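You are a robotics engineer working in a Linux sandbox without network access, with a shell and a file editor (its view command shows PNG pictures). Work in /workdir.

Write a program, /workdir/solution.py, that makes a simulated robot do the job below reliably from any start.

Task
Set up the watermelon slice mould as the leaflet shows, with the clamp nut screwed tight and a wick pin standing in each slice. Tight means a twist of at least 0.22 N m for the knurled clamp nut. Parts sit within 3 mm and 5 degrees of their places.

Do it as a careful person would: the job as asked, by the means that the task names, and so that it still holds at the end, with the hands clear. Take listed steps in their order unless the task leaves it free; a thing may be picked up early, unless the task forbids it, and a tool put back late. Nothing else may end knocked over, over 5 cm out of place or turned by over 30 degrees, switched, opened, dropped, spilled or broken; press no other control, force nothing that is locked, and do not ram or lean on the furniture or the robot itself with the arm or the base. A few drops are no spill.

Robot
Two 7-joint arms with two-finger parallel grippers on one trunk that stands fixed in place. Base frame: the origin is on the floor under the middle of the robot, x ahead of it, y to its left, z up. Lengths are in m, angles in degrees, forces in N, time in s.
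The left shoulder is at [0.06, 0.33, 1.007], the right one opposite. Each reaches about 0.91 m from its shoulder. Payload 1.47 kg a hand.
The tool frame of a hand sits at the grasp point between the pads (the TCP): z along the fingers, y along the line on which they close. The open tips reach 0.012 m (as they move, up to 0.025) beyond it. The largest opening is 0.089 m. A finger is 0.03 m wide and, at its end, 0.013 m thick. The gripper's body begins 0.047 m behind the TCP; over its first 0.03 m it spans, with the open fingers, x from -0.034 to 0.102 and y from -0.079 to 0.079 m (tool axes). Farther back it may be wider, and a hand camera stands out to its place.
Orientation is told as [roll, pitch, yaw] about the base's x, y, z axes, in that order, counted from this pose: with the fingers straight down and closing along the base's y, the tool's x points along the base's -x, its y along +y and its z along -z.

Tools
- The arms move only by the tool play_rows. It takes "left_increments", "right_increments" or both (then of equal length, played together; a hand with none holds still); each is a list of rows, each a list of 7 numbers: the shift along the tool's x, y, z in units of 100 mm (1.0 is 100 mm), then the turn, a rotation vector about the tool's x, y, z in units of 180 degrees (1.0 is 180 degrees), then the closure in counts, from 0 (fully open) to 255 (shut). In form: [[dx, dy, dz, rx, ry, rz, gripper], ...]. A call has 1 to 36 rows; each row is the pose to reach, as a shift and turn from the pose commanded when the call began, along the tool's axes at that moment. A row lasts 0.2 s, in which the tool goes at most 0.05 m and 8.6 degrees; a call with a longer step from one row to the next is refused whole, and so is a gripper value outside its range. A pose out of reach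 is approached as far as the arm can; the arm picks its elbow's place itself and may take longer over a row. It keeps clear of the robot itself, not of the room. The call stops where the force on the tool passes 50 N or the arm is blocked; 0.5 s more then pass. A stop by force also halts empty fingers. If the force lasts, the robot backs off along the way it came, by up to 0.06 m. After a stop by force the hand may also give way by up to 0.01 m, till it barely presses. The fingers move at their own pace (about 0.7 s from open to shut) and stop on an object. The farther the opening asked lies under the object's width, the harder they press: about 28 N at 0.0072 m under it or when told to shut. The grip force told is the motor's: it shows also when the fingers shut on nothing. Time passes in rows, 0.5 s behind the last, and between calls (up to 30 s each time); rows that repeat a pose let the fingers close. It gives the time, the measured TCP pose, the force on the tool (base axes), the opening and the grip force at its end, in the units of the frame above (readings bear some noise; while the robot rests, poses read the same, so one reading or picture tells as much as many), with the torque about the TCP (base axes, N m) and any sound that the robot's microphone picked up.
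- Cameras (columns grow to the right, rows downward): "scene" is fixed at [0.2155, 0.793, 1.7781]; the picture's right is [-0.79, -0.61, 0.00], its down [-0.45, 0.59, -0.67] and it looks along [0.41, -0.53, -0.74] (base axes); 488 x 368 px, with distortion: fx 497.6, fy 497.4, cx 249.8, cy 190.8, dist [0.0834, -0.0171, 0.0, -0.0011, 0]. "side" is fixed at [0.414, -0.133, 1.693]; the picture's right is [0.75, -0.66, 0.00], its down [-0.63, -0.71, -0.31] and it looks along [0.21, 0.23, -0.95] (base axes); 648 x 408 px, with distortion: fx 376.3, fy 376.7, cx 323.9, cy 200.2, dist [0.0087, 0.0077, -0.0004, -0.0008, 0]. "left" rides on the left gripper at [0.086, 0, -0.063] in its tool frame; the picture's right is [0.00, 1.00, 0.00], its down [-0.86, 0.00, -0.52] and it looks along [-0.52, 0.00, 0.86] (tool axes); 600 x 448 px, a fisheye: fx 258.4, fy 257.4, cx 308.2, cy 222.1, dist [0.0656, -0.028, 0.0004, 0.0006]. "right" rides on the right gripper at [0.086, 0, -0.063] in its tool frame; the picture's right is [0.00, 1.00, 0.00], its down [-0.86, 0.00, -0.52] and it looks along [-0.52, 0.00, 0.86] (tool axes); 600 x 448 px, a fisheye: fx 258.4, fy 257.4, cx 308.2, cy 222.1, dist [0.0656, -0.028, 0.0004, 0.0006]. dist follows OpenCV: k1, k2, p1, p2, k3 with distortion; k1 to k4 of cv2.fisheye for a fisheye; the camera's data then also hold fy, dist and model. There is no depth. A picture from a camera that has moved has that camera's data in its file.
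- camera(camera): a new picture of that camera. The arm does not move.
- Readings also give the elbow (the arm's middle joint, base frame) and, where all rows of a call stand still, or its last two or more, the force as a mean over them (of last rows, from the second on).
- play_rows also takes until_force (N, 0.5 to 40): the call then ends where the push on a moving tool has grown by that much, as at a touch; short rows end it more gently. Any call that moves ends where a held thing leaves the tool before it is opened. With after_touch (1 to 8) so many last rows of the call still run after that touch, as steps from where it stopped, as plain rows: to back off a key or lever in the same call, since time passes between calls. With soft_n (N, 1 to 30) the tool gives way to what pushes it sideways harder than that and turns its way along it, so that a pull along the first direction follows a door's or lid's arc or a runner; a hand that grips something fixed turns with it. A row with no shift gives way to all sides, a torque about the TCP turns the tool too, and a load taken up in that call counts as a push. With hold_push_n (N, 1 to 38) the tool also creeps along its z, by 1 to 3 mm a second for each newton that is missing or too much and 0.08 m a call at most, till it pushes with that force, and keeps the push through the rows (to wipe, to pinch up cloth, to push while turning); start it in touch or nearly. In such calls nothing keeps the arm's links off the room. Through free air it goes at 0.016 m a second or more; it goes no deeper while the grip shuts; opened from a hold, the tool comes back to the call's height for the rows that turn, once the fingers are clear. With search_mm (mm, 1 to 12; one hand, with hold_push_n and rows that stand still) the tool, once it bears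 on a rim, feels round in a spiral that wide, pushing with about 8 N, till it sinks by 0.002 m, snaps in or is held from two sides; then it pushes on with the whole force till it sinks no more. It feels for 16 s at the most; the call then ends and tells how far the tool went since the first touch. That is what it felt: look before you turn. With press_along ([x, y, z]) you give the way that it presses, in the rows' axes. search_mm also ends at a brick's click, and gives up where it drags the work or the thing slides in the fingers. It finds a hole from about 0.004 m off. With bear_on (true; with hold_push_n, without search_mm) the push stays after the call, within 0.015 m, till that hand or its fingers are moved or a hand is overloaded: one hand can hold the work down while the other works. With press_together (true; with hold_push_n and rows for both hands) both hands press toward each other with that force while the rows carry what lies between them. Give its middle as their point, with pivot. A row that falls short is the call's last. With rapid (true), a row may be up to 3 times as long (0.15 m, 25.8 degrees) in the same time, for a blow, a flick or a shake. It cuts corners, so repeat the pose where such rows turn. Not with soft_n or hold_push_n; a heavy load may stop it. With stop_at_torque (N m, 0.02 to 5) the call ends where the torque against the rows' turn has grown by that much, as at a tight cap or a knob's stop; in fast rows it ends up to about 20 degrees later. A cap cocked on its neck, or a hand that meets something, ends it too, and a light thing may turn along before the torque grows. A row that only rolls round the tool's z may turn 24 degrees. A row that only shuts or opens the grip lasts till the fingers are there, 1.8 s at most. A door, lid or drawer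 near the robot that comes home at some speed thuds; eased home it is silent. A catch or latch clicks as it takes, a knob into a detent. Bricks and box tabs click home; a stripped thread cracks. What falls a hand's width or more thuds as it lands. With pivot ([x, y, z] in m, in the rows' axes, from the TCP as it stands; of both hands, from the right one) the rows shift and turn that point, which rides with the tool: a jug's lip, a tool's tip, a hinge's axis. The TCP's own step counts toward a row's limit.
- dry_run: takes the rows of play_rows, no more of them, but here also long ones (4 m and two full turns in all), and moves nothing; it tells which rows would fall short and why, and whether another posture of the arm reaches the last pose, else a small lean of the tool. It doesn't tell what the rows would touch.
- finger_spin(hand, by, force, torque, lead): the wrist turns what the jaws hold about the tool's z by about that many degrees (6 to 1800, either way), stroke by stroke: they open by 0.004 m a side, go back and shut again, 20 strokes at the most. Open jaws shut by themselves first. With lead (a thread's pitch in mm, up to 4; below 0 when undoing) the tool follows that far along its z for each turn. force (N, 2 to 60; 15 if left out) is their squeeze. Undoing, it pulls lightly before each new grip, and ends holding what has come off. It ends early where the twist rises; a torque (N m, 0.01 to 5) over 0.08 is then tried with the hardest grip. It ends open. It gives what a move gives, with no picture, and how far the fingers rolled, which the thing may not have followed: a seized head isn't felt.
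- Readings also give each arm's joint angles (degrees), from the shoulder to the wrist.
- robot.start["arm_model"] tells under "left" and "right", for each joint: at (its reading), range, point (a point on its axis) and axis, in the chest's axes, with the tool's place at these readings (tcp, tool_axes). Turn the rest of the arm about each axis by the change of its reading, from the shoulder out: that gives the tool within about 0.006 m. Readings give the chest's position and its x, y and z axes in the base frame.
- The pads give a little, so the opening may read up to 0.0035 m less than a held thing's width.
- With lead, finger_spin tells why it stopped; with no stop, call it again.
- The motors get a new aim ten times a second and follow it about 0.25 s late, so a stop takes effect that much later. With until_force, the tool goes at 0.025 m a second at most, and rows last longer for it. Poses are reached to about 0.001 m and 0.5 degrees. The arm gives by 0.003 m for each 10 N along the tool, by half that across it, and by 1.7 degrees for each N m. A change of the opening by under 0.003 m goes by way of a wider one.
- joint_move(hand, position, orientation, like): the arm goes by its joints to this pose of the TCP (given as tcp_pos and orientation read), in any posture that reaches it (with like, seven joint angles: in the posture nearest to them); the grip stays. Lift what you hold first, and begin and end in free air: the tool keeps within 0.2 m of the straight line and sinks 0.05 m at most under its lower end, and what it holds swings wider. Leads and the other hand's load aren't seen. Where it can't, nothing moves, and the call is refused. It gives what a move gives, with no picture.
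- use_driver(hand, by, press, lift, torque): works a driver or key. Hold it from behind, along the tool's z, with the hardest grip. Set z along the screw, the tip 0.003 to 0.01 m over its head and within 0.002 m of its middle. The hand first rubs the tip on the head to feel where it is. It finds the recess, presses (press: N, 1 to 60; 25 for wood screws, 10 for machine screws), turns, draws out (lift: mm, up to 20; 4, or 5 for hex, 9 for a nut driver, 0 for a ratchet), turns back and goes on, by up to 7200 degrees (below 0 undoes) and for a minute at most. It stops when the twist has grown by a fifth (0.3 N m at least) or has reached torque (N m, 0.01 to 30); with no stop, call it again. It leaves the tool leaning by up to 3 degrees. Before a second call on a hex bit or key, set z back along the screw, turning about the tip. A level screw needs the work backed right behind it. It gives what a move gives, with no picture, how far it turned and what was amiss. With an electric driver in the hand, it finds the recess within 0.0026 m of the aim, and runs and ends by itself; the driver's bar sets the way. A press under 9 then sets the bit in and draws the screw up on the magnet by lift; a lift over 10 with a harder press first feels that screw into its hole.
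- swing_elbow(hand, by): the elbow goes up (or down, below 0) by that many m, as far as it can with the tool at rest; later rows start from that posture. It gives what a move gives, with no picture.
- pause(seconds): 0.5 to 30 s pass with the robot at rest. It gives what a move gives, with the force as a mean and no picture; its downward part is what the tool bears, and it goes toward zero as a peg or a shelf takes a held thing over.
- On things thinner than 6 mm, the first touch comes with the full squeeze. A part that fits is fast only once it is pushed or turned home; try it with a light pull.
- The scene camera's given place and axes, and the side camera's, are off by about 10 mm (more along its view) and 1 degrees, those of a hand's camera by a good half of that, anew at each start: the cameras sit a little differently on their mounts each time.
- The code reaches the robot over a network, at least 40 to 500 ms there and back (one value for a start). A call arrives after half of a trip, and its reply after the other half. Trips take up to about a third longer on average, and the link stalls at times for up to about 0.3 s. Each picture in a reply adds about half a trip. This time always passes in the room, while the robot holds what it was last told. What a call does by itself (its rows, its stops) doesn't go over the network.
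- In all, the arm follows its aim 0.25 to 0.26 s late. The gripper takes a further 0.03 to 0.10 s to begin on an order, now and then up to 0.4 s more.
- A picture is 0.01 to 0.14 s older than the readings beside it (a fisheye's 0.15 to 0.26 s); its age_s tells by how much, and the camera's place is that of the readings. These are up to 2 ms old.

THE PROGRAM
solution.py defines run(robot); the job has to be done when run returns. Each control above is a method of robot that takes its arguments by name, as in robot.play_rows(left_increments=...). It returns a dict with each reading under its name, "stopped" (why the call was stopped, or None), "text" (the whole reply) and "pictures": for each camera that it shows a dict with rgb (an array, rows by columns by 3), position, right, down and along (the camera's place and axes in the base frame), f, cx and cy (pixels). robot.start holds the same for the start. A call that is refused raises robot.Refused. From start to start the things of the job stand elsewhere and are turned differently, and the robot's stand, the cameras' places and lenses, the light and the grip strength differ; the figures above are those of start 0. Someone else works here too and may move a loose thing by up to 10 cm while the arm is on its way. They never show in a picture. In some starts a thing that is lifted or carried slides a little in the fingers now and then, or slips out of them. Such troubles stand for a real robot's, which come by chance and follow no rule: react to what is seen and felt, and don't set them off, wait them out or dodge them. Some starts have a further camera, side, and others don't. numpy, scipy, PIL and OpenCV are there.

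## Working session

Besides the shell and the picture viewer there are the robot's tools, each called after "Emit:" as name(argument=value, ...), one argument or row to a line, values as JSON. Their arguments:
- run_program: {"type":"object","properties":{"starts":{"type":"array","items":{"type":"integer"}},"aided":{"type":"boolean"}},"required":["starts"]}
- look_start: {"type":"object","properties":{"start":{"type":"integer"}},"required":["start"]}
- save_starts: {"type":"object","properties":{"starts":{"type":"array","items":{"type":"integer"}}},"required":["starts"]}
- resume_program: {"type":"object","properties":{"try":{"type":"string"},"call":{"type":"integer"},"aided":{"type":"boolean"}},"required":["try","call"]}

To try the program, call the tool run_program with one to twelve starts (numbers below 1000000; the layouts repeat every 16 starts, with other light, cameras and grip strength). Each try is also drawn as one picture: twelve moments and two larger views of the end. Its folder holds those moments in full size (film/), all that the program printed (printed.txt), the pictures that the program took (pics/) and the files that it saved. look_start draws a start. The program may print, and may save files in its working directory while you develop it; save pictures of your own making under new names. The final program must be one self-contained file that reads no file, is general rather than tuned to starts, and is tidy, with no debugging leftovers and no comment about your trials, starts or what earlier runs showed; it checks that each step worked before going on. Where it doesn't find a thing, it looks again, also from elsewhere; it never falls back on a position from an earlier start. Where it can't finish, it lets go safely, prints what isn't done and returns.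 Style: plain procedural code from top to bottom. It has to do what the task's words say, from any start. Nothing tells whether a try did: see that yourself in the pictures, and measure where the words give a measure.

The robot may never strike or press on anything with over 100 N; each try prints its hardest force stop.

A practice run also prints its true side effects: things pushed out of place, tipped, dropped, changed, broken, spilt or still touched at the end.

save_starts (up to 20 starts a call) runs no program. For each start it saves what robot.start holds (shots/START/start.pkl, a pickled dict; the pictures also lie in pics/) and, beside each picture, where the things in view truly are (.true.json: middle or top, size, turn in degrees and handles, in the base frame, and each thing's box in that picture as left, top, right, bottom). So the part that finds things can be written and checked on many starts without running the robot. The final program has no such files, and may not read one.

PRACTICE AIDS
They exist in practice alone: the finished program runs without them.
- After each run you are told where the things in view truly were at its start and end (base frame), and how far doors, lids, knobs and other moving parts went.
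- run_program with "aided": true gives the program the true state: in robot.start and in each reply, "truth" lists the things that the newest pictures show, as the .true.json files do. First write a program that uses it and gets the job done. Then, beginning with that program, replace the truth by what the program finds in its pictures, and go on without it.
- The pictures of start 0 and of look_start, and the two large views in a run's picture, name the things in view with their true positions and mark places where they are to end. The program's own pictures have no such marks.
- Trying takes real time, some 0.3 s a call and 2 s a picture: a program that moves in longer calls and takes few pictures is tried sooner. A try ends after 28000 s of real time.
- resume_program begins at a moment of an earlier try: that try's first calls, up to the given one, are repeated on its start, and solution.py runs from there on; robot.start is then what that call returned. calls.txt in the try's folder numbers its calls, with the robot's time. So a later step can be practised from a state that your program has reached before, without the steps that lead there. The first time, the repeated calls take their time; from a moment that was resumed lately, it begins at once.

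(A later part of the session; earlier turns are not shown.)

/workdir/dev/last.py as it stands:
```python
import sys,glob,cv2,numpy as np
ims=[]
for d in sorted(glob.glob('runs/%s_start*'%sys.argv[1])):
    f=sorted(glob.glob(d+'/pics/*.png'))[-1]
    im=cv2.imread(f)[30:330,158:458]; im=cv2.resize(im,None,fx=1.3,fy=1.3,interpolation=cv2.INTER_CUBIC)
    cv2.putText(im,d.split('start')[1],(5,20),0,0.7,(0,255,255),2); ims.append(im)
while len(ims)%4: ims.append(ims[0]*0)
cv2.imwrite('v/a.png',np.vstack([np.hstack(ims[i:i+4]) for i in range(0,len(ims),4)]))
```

Emit:
run_program(
  starts=[2019,2020,2021,2022,2023,2024,2025,2026,2027,2028,2029,2030],
  aided=false,
)

```text
start 2019: the program ran to its end; ended at 801 s after 377 calls; force stops 0; side effects: none; picture: runs/049_start2019/film.png
truly, at the start (base frame, m): grooved mould core middle [0.551, 0.327, 0.755], turned 95.0 degrees; mould divider middle [0.655, 0.385, 0.763], turned 0.0 degrees; mould divider middle [0.655, 0.349, 0.763], turned 0.0 degrees; mould divider middle [0.655, 0.313, 0.763], turned 0.0 degrees; mould divider middle [0.655, 0.277, 0.763], turned 0.0 degrees; mould divider middle [0.655, 0.241, 0.763], turned 0.0 degrees; mould divider middle [0.655, 0.205, 0.763], turned 0.0 degrees; wick pin middle [0.584, -0.081, 0.769], turned 0.0 degrees; wick pin middle [0.586, -0.136, 0.769], turned 0.0 degrees; wick pin middle [0.585, -0.189, 0.769], turned 0.0 degrees; wick pin middle [0.645, -0.079, 0.769], turned 0.0 degrees; wick pin middle [0.645, -0.134, 0.769], turned 0.0 degrees; wick pin middle [0.644, -0.19, 0.769], turned 0.0 degrees; knurled clamp nut middle [0.808, 0.281, 0.758], turned -6.0 degrees; slice mould pan middle [0.635, 0.08, 0.768], turned -90.0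 degrees; mould board middle [0.685, 0.08, 0.743], turned -90.0 degrees
truly, at the end (base frame, m): grooved mould core middle [0.636, 0.08, 0.77], turned 91.0 degrees; mould divider middle [0.599, 0.101, 0.778], turned -30.0 degrees; mould divider middle [0.598, 0.058, 0.778], turned 29.0 degrees; mould divider middle [0.636, 0.123, 0.778], turned -90.0 degrees; mould divider middle [0.672, 0.101, 0.778], turned 30.0 degrees; mould divider middle [0.672, 0.059, 0.778], turned -30.0 degrees; mould divider middle [0.636, 0.037, 0.778], turned -91.0 degrees; wick pin middle [0.61, 0.122, 0.774], turned 9.0 degrees; wick pin middle [0.586, 0.08, 0.774], turned 14.0 degrees; wick pin middle [0.612, 0.038, 0.774], turned 13.0 degrees; wick pin middle [0.66, 0.121, 0.774], turned 57.0 degrees; wick pin middle [0.682, 0.079, 0.774], turned 14.0 degrees; wick pin middle [0.658, 0.039, 0.774], turned 75.0 degrees; knurled clamp nut middle [0.635, 0.08, 0.805], turned -11.0 degrees
The nut is tightened with 0.35 N m.
The mould is set up.

start 2020: the program ran to its end; ended at 867 s after 392 calls; force stops 0; side effects: none; picture: runs/049_start2020/film.png
truly, at the start (base frame, m): grooved mould core middle [0.722, 0.264, 0.755], turned -125.0 degrees; mould divider middle [0.655, 0.385, 0.763], turned 0.0 degrees; mould divider middle [0.655, 0.349, 0.763], turned 0.0 degrees; mould divider middle [0.655, 0.313, 0.763], turned 0.0 degrees; mould divider middle [0.655, 0.277, 0.763], turned 0.0 degrees; mould divider middle [0.655, 0.241, 0.763], turned 0.0 degrees; mould divider middle [0.655, 0.205, 0.763], turned 0.0 degrees; wick pin middle [0.584, -0.081, 0.769], turned 0.0 degrees; wick pin middle [0.586, -0.136, 0.769], turned 0.0 degrees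; wick pin middle [0.585, -0.189, 0.769], turned 0.0 degrees; wick pin middle [0.645, -0.079, 0.769], turned 0.0 degrees; wick pin middle [0.645, -0.134, 0.769], turned 0.0 degrees; wick pin middle [0.644, -0.19, 0.769], turned 0.0 degrees; knurled clamp nut middle [0.836, 0.206, 0.758], turned -82.0 degrees; slice mould pan middle [0.635, 0.08, 0.768], turned -90.0 degrees; mould board middle [0.685, 0.08, 0.743], turned -90.0 degrees
truly, at the end (base frame, m): grooved mould core middle [0.637, 0.079, 0.77], turned -150.0 degrees; mould divider middle [0.6, 0.1, 0.778], turned -30.0 degrees; mould divider middle [0.6, 0.058, 0.778], turned 29.0 degrees; mould divider middle [0.637, 0.122, 0.778], turned -91.0 degrees; mould divider middle [0.674, 0.101, 0.778], turned 29.0 degrees; mould divider middle [0.674, 0.058, 0.778], turned -30.0 degrees; mould divider middle [0.637, 0.037, 0.778], turned -90.0 degrees; wick pin middle [0.612, 0.122, 0.774], turned 14.0 degrees; wick pin middle [0.588, 0.081, 0.774], turned 13.0 degrees; wick pin middle [0.614, 0.039, 0.774], turned 15.0 degrees; wick pin middle [0.66, 0.121, 0.774], turned 60.0 degrees; wick pin middle [0.683, 0.08, 0.774], turned 14.0 degrees; wick pin middle [0.661, 0.037, 0.774], turned 74.0 degrees; knurled clamp nut middle [0.637, 0.08, 0.805], turned -100.0 degrees
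The nut is tightened with 0.36 N m.
The mould is set up.

start 2021: the program ran to its end; ended at 764 s after 369 calls; force stops 0; side effects: none; picture: runs/049_start2021/film.png
truly, at the start (base frame, m): grooved mould core middle [0.798, 0.27, 0.755], turned 30.0 degrees; mould divider middle [0.655, 0.335, 0.763], turned 0.0 degrees; mould divider middle [0.655, 0.299, 0.763], turned 0.0 degrees; mould divider middle [0.655, 0.263, 0.763], turned 0.0 degrees; mould divider middle [0.655, 0.227, 0.763], turned 0.0 degrees; mould divider middle [0.655, 0.191, 0.763], turned 0.0 degrees; mould divider middle [0.655, 0.155, 0.763], turned 0.0 degrees; wick pin middle [0.584, -0.131, 0.769], turned 0.0 degrees; wick pin middle [0.586, -0.186, 0.769], turned 0.0 degrees; wick pin middle [0.585, -0.239, 0.769], turned 0.0 degrees; wick pin middle [0.645, -0.129, 0.769], turned 0.0 degrees; wick pin middle [0.645, -0.184, 0.769], turned 0.0 degrees; wick pin middle [0.644, -0.24, 0.769], turned 0.0 degrees; knurled clamp nut middle [0.561, 0.151, 0.758], turned 170.0 degrees; slice mould pan middle [0.635, 0.03, 0.768], turned -90.0 degrees; mould board middle [0.685, 0.03, 0.743], turned -90.0 degrees
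truly, at the end (base frame, m): grooved mould core middle [0.635, 0.03, 0.77], turned 29.0 degrees; mould divider middle [0.598, 0.051, 0.778], turned -30.0 degrees; mould divider middle [0.598, 0.008, 0.778], turned 30.0 degrees; mould divider middle [0.635, 0.073, 0.778], turned -90.0 degrees; mould divider middle [0.672, 0.051, 0.778], turned 31.0 degrees; mould divider middle [0.672, 0.008, 0.778], turned -30.0 degrees; mould divider middle [0.635, -0.013, 0.778], turned -90.0 degrees; wick pin middle [0.61, 0.072, 0.774], turned 15.0 degrees; wick pin middle [0.586, 0.029, 0.774], turned 14.0 degrees; wick pin middle [0.61, -0.012, 0.774], turned 14.0 degrees; wick pin middle [0.658, 0.071, 0.774], turned 15.0 degrees; wick pin middle [0.681, 0.029, 0.774], turned 14.0 degrees; wick pin middle [0.66, -0.013, 0.774], turned 75.0 degrees; knurled clamp nut middle [0.635, 0.03, 0.805], turned 156.0 degrees
The nut is tightened with 0.38 N m.
The mould is set up.

start 2022: the program ran to its end; ended at 762 s after 363 calls; force stops 0; side effects: none; picture: runs/049_start2022/film.png
truly, at the start (base frame, m): grooved mould core middle [0.799, 0.214, 0.755], turned 121.0 degrees; mould divider middle [0.655, 0.335, 0.763], turned 0.0 degrees; mould divider middle [0.655, 0.299, 0.763], turned 0.0 degrees; mould divider middle [0.655, 0.263, 0.763], turned 0.0 degrees; mould divider middle [0.655, 0.227, 0.763], turned 0.0 degrees; mould divider middle [0.655, 0.191, 0.763], turned 0.0 degrees; mould divider middle [0.655, 0.155, 0.763], turned 0.0 degrees; wick pin middle [0.584, -0.131, 0.769], turned 0.0 degrees; wick pin middle [0.586, -0.186, 0.769], turned 0.0 degrees; wick pin middle [0.585, -0.239, 0.769], turned 0.0 degrees; wick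 pin middle [0.645, -0.129, 0.769], turned 0.0 degrees; wick pin middle [0.645, -0.184, 0.769], turned 0.0 degrees; wick pin middle [0.644, -0.24, 0.769], turned 0.0 degrees; knurled clamp nut middle [0.733, 0.254, 0.758], turned -106.0 degrees; door middle [-0.05, -0.622, 0.999], turned to 0.0 degrees (shut 0.0, open 100.0)
truly, at the end (base frame, m): grooved mould core middle [0.636, 0.03, 0.77], turned 89.0 degrees; mould divider middle [0.599, 0.052, 0.778], turned -29.0 degrees; mould divider middle [0.6, 0.009, 0.778], turned 30.0 degrees; mould divider middle [0.636, 0.073, 0.778], turned -90.0 degrees; mould divider middle [0.673, 0.052, 0.778], turned 30.0 degrees; mould divider middle [0.673, 0.009, 0.778], turned -30.0 degrees; mould divider middle [0.636, -0.013, 0.778], turned -90.0 degrees; wick pin middle [0.61, 0.072, 0.774], turned 15.0 degrees; wick pin middle [0.587, 0.029, 0.774], turned 15.0 degrees; wick pin middle [0.612, -0.011, 0.774], turned 13.0 degrees; wick pin middle [0.658, 0.071, 0.774], turned 14.0 degrees; wick pin middle [0.682, 0.03, 0.774], turned 15.0 degrees; wick pin middle [0.66, -0.013, 0.774], turned 75.0 degrees; knurled clamp nut middle [0.636, 0.03, 0.805], turned -112.0 degrees
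truly, parts that move: door turns from 0 (shut) to 100 (open) degrees: 0 at the start, 0 to 0 on the way, 0 at the end
The nut is tightened with 0.36 N m.
The mould is set up.

start 2023: the program ran to its end; ended at 799 s after 366 calls; force stops 0; side effects: none; picture: runs/049_start2023/film.png
truly, at the start (base frame, m): grooved mould core middle [0.582, 0.354, 0.755], turned -149.0 degrees; mould divider middle [0.655, 0.385, 0.763], turned 0.0 degrees; mould divider middle [0.655, 0.349, 0.763], turned 0.0 degrees; mould divider middle [0.655, 0.313, 0.763], turned 0.0 degrees; mould divider middle [0.655, 0.277, 0.763], turned 0.0 degrees; mould divider middle [0.655, 0.241, 0.763], turned 0.0 degrees; mould divider middle [0.655, 0.205, 0.763], turned 0.0 degrees; wick pin middle [0.584, -0.081, 0.769], turned 0.0 degrees; wick pin middle [0.586, -0.136, 0.769], turned 0.0 degrees; wick pin middle [0.585, -0.189, 0.769], turned 0.0 degrees; wick pin middle [0.645, -0.079, 0.769], turned 0.0 degrees; wick pin middle [0.645, -0.134, 0.769], turned 0.0 degrees; wick pin middle [0.644, -0.19, 0.769], turned 0.0 degrees; knurled clamp nut middle [0.731, -0.192, 0.758], turned -143.0 degrees; slice mould pan middle [0.635, 0.08, 0.768], turned -90.0 degrees; mould board middle [0.685, 0.08, 0.743], turned -90.0 degrees
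truly, at the end (base frame, m): grooved mould core middle [0.636, 0.079, 0.77], turned 149.0 degrees; mould divider middle [0.599, 0.1, 0.778], turned -30.0 degrees; mould divider middle [0.598, 0.058, 0.778], turned 30.0 degrees; mould divider middle [0.636, 0.122, 0.778], turned -90.0 degrees; mould divider middle [0.673, 0.101, 0.778], turned 30.0 degrees; mould divider middle [0.673, 0.058, 0.778], turned -30.0 degrees; mould divider middle [0.635, 0.037, 0.778], turned -90.0 degrees; wick pin middle [0.61, 0.122, 0.774], turned 14.0 degrees; wick pin middle [0.586, 0.079, 0.774], turned 15.0 degrees; wick pin middle [0.61, 0.037, 0.774], turned 14.0 degrees; wick pin middle [0.659, 0.122, 0.774], turned 60.0 degrees; wick pin middle [0.682, 0.079, 0.774], turned 14.0 degrees; wick pin middle [0.658, 0.039, 0.774], turned 74.0 degrees; knurled clamp nut middle [0.635, 0.079, 0.805], turned -116.0 degrees
The nut is tightened with 0.39 N m.
The mould is set up.

start 2024: the program ran to its end; ended at 851 s after 382 calls; force stops 0; side effects: none; picture: runs/049_start2024/film.png
truly, at the start (base frame, m): grooved mould core middle [0.721, 0.256, 0.755], turned -24.0 degrees; mould divider middle [0.655, 0.385, 0.763], turned 0.0 degrees; mould divider middle [0.655, 0.349, 0.763], turned 0.0 degrees; mould divider middle [0.655, 0.313, 0.763], turned 0.0 degrees; mould divider middle [0.655, 0.277, 0.763], turned 0.0 degrees; mould divider middle [0.655, 0.241, 0.763], turned 0.0 degrees; mould divider middle [0.655, 0.205, 0.763], turned 0.0 degrees; wick pin middle [0.584, -0.081, 0.769], turned 0.0 degrees; wick pin middle [0.586, -0.136, 0.769], turned 0.0 degrees; wick pin middle [0.585, -0.189, 0.769], turned 0.0 degrees; wick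 pin middle [0.645, -0.079, 0.769], turned 0.0 degrees; wick pin middle [0.645, -0.134, 0.769], turned 0.0 degrees; wick pin middle [0.644, -0.19, 0.769], turned 0.0 degrees; knurled clamp nut middle [0.777, -0.167, 0.758], turned -147.0 degrees; slice mould pan middle [0.635, 0.08, 0.768], turned -90.0 degrees; mould board middle [0.685, 0.08, 0.743], turned -90.0 degrees
truly, at the end (base frame, m): grooved mould core middle [0.635, 0.08, 0.77], turned -29.0 degrees; mould divider middle [0.597, 0.101, 0.778], turned -30.0 degrees; mould divider middle [0.598, 0.059, 0.778], turned 30.0 degrees; mould divider middle [0.635, 0.123, 0.778], turned -90.0 degrees; mould divider middle [0.672, 0.101, 0.778], turned 30.0 degrees; mould divider middle [0.672, 0.059, 0.778], turned -30.0 degrees; mould divider middle [0.635, 0.038, 0.778], turned -91.0 degrees; wick pin middle [0.609, 0.122, 0.774], turned 14.0 degrees; wick pin middle [0.585, 0.079, 0.774], turned 14.0 degrees; wick pin middle [0.61, 0.037, 0.774], turned 14.0 degrees; wick pin middle [0.659, 0.122, 0.774], turned 60.0 degrees; wick pin middle [0.682, 0.079, 0.774], turned 14.0 degrees; wick pin middle [0.659, 0.037, 0.774], turned 76.0 degrees; knurled clamp nut middle [0.635, 0.08, 0.805], turned -111.0 degrees
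The nut is tightened with 0.35 N m.
The mould is set up.

start 2025: the program ran to its end; ended at 800 s after 388 calls; force stops 0; side effects: none; picture: runs/049_start2025/film.png
truly, at the start (base frame, m): grooved mould core middle [0.556, 0.34, 0.755], turned 129.0 degrees; mould divider middle [0.655, 0.385, 0.763], turned 0.0 degrees; mould divider middle [0.655, 0.349, 0.763], turned 0.0 degrees; mould divider middle [0.655, 0.313, 0.763], turned 0.0 degrees; mould divider middle [0.655, 0.277, 0.763], turned 0.0 degrees; mould divider middle [0.655, 0.241, 0.763], turned 0.0 degrees; mould divider middle [0.655, 0.205, 0.763], turned 0.0 degrees; wick pin middle [0.584, -0.081, 0.769], turned 0.0 degrees; wick pin middle [0.586, -0.136, 0.769], turned 0.0 degrees; wick pin middle [0.585, -0.189, 0.769], turned 0.0 degrees; wick pin middle [0.645, -0.079, 0.769], turned 0.0 degrees; wick pin middle [0.645, -0.134, 0.769], turned 0.0 degrees; wick pin middle [0.644, -0.19, 0.769], turned 0.0 degrees; knurled clamp nut middle [0.7, -0.223, 0.758], turned 179.0 degrees; slice mould pan middle [0.635, 0.08, 0.768], turned -90.0 degrees; mould board middle [0.685, 0.08, 0.743], turned -90.0 degrees
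truly, at the end (base frame, m): grooved mould core middle [0.634, 0.08, 0.77], turned 89.0 degrees; mould divider middle [0.596, 0.102, 0.778], turned -30.0 degrees; mould divider middle [0.597, 0.06, 0.778], turned 30.0 degrees; mould divider middle [0.634, 0.123, 0.778], turned -90.0 degrees; mould divider middle [0.67, 0.101, 0.778], turned 30.0 degrees; mould divider middle [0.67, 0.058, 0.778], turned -30.0 degrees; mould divider middle [0.633, 0.038, 0.778], turned -90.0 degrees; wick pin middle [0.608, 0.123, 0.774], turned 14.0 degrees; wick pin middle [0.584, 0.08, 0.774], turned 14.0 degrees; wick pin middle [0.61, 0.039, 0.774], turned 15.0 degrees; wick pin middle [0.657, 0.123, 0.774], turned 59.0 degrees; wick pin middle [0.682, 0.081, 0.774], turned 15.0 degrees; wick pin middle [0.658, 0.038, 0.774], turned 75.0 degrees; knurled clamp nut middle [0.633, 0.08, 0.805], turned -140.0 degrees
The nut is tightened with 0.37 N m.
The mould is set up.

start 2026: the program ran to its end; ended at 760 s after 383 calls; force stops 0; side effects: none; picture: runs/049_start2026/film.png
truly, at the start (base frame, m): grooved mould core middle [0.753, -0.024, 0.755], turned 86.0 degrees; mould divider middle [0.655, 0.235, 0.763], turned 0.0 degrees; mould divider middle [0.655, 0.199, 0.763], turned 0.0 degrees; mould divider middle [0.655, 0.163, 0.763], turned 0.0 degrees; mould divider middle [0.655, 0.127, 0.763], turned 0.0 degrees; mould divider middle [0.655, 0.091, 0.763], turned 0.0 degrees; mould divider middle [0.655, 0.055, 0.763], turned 0.0 degrees; wick pin middle [0.584, -0.231, 0.769], turned 0.0 degrees; wick pin middle [0.586, -0.286, 0.769], turned 0.0 degrees; wick pin middle [0.585, -0.339, 0.769], turned 0.0 degrees; wick pin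 middle [0.645, -0.229, 0.769], turned 0.0 degrees; wick pin middle [0.645, -0.284, 0.769], turned 0.0 degrees; wick pin middle [0.644, -0.34, 0.769], turned 0.0 degrees; knurled clamp nut middle [0.54, -0.319, 0.758], turned 151.0 degrees; slice mould pan middle [0.635, -0.07, 0.768], turned -90.0 degrees; mould board middle [0.685, -0.07, 0.743], turned -90.0 degrees
truly, at the end (base frame, m): grooved mould core middle [0.636, -0.07, 0.77], turned 90.0 degrees; mould divider middle [0.599, -0.048, 0.778], turned -30.0 degrees; mould divider middle [0.599, -0.09, 0.778], turned 30.0 degrees; mould divider middle [0.635, -0.026, 0.778], turned -90.0 degrees; mould divider middle [0.673, -0.049, 0.778], turned 30.0 degrees; mould divider middle [0.672, -0.091, 0.778], turned -30.0 degrees; mould divider middle [0.636, -0.112, 0.778], turned 90.0 degrees; wick pin middle [0.61, -0.027, 0.774], turned -45.0 degrees; wick pin middle [0.586, -0.07, 0.774], turned 30.0 degrees; wick pin middle [0.61, -0.111, 0.774], turned 30.0 degrees; wick pin middle [0.659, -0.027, 0.774], turned 15.0 degrees; wick pin middle [0.685, -0.069, 0.774], turned 31.0 degrees; wick pin middle [0.66, -0.112, 0.774], turned -30.0 degrees; knurled clamp nut middle [0.635, -0.069, 0.805], turned -165.0 degrees
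The nut is tightened with 0.34 N m.
The mould is set up.

start 2027: the program ran to its end; ended at 763 s after 370 calls; force stops 0; side effects: none; picture: runs/049_start2027/film.png
truly, at the start (base frame, m): grooved mould core middle [0.677, 0.305, 0.755], turned -18.0 degrees; mould divider middle [0.755, 0.385, 0.763], turned 0.0 degrees; mould divider middle [0.755, 0.349, 0.763], turned 0.0 degrees; mould divider middle [0.755, 0.313, 0.763], turned 0.0 degrees; mould divider middle [0.755, 0.277, 0.763], turned 0.0 degrees; mould divider middle [0.755, 0.241, 0.763], turned 0.0 degrees; mould divider middle [0.755, 0.205, 0.763], turned 0.0 degrees; wick pin middle [0.684, -0.081, 0.769], turned 0.0 degrees; wick pin middle [0.686, -0.136, 0.769], turned 0.0 degrees; wick pin middle [0.685, -0.189, 0.769], turned 0.0 degrees; wick pin middle [0.745, -0.079, 0.769], turned 0.0 degrees; wick pin middle [0.745, -0.134, 0.769], turned 0.0 degrees; wick pin middle [0.744, -0.19, 0.769], turned 0.0 degrees; knurled clamp nut middle [0.859, 0.178, 0.758], turned 153.0 degrees; slice mould pan middle [0.735, 0.08, 0.768], turned -90.0 degrees
truly, at the end (base frame, m): grooved mould core middle [0.736, 0.08, 0.77], turned -30.0 degrees; mould divider middle [0.699, 0.102, 0.778], turned -30.0 degrees; mould divider middle [0.698, 0.059, 0.778], turned 29.0 degrees; mould divider middle [0.736, 0.123, 0.778], turned -90.0 degrees; mould divider middle [0.773, 0.102, 0.778], turned 30.0 degrees; mould divider middle [0.772, 0.058, 0.778], turned -30.0 degrees; mould divider middle [0.736, 0.038, 0.778], turned -90.0 degrees; wick pin middle [0.71, 0.122, 0.774], turned 0.0 degrees; wick pin middle [0.686, 0.08, 0.774], turned 14.0 degrees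; wick pin middle [0.71, 0.038, 0.774], turned 15.0 degrees; wick pin middle [0.76, 0.123, 0.774], turned 59.0 degrees; wick pin middle [0.783, 0.082, 0.774], turned 11.0 degrees; wick pin middle [0.76, 0.038, 0.774], turned 15.0 degrees; knurled clamp nut middle [0.735, 0.08, 0.805], turned 149.0 degrees
The nut is tightened with 0.40 N m.
The mould is set up.

start 2028: the program ran to its end; ended at 854 s after 374 calls; force stops 0; side effects: none; picture: runs/049_start2028/film.png
truly, at the start (base frame, m): grooved mould core middle [0.778, -0.062, 0.755], turned -126.0 degrees; mould divider middle [0.655, 0.385, 0.763], turned 0.0 degrees; mould divider middle [0.655, 0.349, 0.763], turned 0.0 degrees; mould divider middle [0.655, 0.313, 0.763], turned 0.0 degrees; mould divider middle [0.655, 0.277, 0.763], turned 0.0 degrees; mould divider middle [0.655, 0.241, 0.763], turned 0.0 degrees; mould divider middle [0.655, 0.205, 0.763], turned 0.0 degrees; wick pin middle [0.584, -0.081, 0.769], turned 0.0 degrees; wick pin middle [0.586, -0.136, 0.769], turned 0.0 degrees; wick pin middle [0.585, -0.189, 0.769], turned 0.0 degrees; wick pin middle [0.645, -0.079, 0.769], turned 0.0 degrees; wick pin middle [0.645, -0.134, 0.769], turned 0.0 degrees; wick pin middle [0.644, -0.19, 0.769], turned 0.0 degrees; knurled clamp nut middle [0.535, -0.186, 0.758], turned 25.0 degrees; slice mould pan middle [0.635, 0.08, 0.768], turned -90.0 degrees; mould board middle [0.685, 0.08, 0.743], turned -90.0 degrees
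truly, at the end (base frame, m): grooved mould core middle [0.637, 0.08, 0.77], turned -89.0 degrees; mould divider middle [0.601, 0.101, 0.778], turned -31.0 degrees; mould divider middle [0.601, 0.059, 0.778], turned 29.0 degrees; mould divider middle [0.638, 0.123, 0.778], turned -91.0 degrees; mould divider middle [0.674, 0.102, 0.778], turned 29.0 degrees; mould divider middle [0.674, 0.058, 0.778], turned -31.0 degrees; mould divider middle [0.636, 0.038, 0.778], turned -91.0 degrees; wick pin middle [0.612, 0.123, 0.774], turned 14.0 degrees; wick pin middle [0.589, 0.082, 0.774], turned 14.0 degrees; wick pin middle [0.614, 0.039, 0.774], turned 11.0 degrees; wick pin middle [0.662, 0.123, 0.774], turned 59.0 degrees; wick pin middle [0.684, 0.079, 0.774], turned 14.0 degrees; wick pin middle [0.66, 0.038, 0.774], turned 73.0 degrees; knurled clamp nut middle [0.637, 0.08, 0.805], turned 51.0 degrees
The nut is tightened with 0.37 N m.
The mould is set up.

start 2029: the program ran to its end; ended at 855 s after 368 calls; force stops 0; side effects: none; picture: runs/049_start2029/film.png
truly, at the start (base frame, m): grooved mould core middle [0.578, 0.256, 0.755], turned 106.0 degrees; mould divider middle [0.655, 0.435, 0.763], turned 0.0 degrees; mould divider middle [0.655, 0.399, 0.763], turned 0.0 degrees; mould divider middle [0.655, 0.363, 0.763], turned 0.0 degrees; mould divider middle [0.655, 0.327, 0.763], turned 0.0 degrees; mould divider middle [0.655, 0.291, 0.763], turned 0.0 degrees; mould divider middle [0.655, 0.255, 0.763], turned 0.0 degrees; wick pin middle [0.584, -0.031, 0.769], turned 0.0 degrees; wick pin middle [0.586, -0.086, 0.769], turned 0.0 degrees; wick pin middle [0.585, -0.139, 0.769], turned 0.0 degrees; wick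 pin middle [0.645, -0.029, 0.769], turned 0.0 degrees; wick pin middle [0.645, -0.084, 0.769], turned 0.0 degrees; wick pin middle [0.644, -0.14, 0.769], turned 0.0 degrees; knurled clamp nut middle [0.784, -0.084, 0.758], turned -10.0 degrees; slice mould pan middle [0.635, 0.13, 0.768], turned -90.0 degrees; mould board middle [0.685, 0.13, 0.743], turned -90.0 degrees
truly, at the end (base frame, m): grooved mould core middle [0.636, 0.129, 0.77], turned 90.0 degrees; mould divider middle [0.6, 0.151, 0.778], turned -30.0 degrees; mould divider middle [0.598, 0.108, 0.778], turned 29.0 degrees; mould divider middle [0.636, 0.173, 0.778], turned -91.0 degrees; mould divider middle [0.673, 0.151, 0.778], turned 30.0 degrees; mould divider middle [0.673, 0.108, 0.778], turned -30.0 degrees; mould divider middle [0.636, 0.087, 0.778], turned -91.0 degrees; wick pin middle [0.613, 0.171, 0.774], turned 0.0 degrees; wick pin middle [0.587, 0.129, 0.774], turned 0.0 degrees; wick pin middle [0.61, 0.087, 0.774], turned 15.0 degrees; wick pin middle [0.659, 0.169, 0.774], turned 60.0 degrees; wick pin middle [0.682, 0.13, 0.774], turned 14.0 degrees; wick pin middle [0.66, 0.087, 0.774], turned 75.0 degrees; knurled clamp nut middle [0.635, 0.13, 0.805], turned 16.0 degrees
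The nut is tightened with 0.37 N m.
The mould is set up.

start 2030: the program ran to its end; ended at 829 s after 370 calls; force stops 0; side effects: none; picture: runs/049_start2030/film.png
truly, at the start (base frame, m): grooved mould core middle [0.725, 0.426, 0.755], turned 88.0 degrees; mould divider middle [0.655, 0.435, 0.763], turned 0.0 degrees; mould divider middle [0.655, 0.399, 0.763], turned 0.0 degrees; mould divider middle [0.655, 0.363, 0.763], turned 0.0 degrees; mould divider middle [0.655, 0.327, 0.763], turned 0.0 degrees; mould divider middle [0.655, 0.291, 0.763], turned 0.0 degrees; mould divider middle [0.655, 0.255, 0.763], turned 0.0 degrees; wick pin middle [0.584, -0.031, 0.769], turned 0.0 degrees; wick pin middle [0.586, -0.086, 0.769], turned 0.0 degrees; wick pin middle [0.585, -0.139, 0.769], turned 0.0 degrees; wick pin middle [0.645, -0.029, 0.769], turned 0.0 degrees; wick pin middle [0.645, -0.084, 0.769], turned 0.0 degrees; wick pin middle [0.644, -0.14, 0.769], turned 0.0 degrees; knurled clamp nut middle [0.695, -0.138, 0.758], turned 170.0 degrees; slice mould pan middle [0.635, 0.13, 0.768], turned -90.0 degrees; mould board middle [0.685, 0.13, 0.743], turned -90.0 degrees
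truly, at the end (base frame, m): grooved mould core middle [0.635, 0.129, 0.77], turned 30.0 degrees; mould divider middle [0.598, 0.15, 0.778], turned -30.0 degrees; mould divider middle [0.598, 0.108, 0.778], turned 30.0 degrees; mould divider middle [0.635, 0.172, 0.778], turned -90.0 degrees; mould divider middle [0.672, 0.15, 0.778], turned 30.0 degrees; mould divider middle [0.672, 0.108, 0.778], turned -29.0 degrees; mould divider middle [0.635, 0.087, 0.778], turned -90.0 degrees; wick pin middle [0.612, 0.171, 0.774], turned 0.0 degrees; wick pin middle [0.586, 0.128, 0.774], turned 0.0 degrees; wick pin middle [0.61, 0.087, 0.774], turned 15.0 degrees; wick pin middle [0.658, 0.171, 0.774], turned 60.0 degrees; wick pin middle [0.681, 0.13, 0.774], turned 14.0 degrees; wick pin middle [0.66, 0.087, 0.774], turned 75.0 degrees; knurled clamp nut middle [0.635, 0.13, 0.805], turned -154.0 degrees
The nut is tightened with 0.42 N m.
The mould is set up.
```

```bash
cd /workdir; python3 dev/last.py 049; cat runs/049_*/printed.txt | cut -c1-90 | sed -E 's/0\.[0-9]+ N m/X/' | sort | uniq -c; for r in runs/049_*; do echo -n "$(grep -c pause $r/calls.txt) "; done; cmp solution.py runs/049_start2030/solution.py && echo same
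```

```text
     12 The mould is set up.
     12 The nut is tightened with X.
1 1 1 1 1 1 1 1 1 1 1 1 same
```

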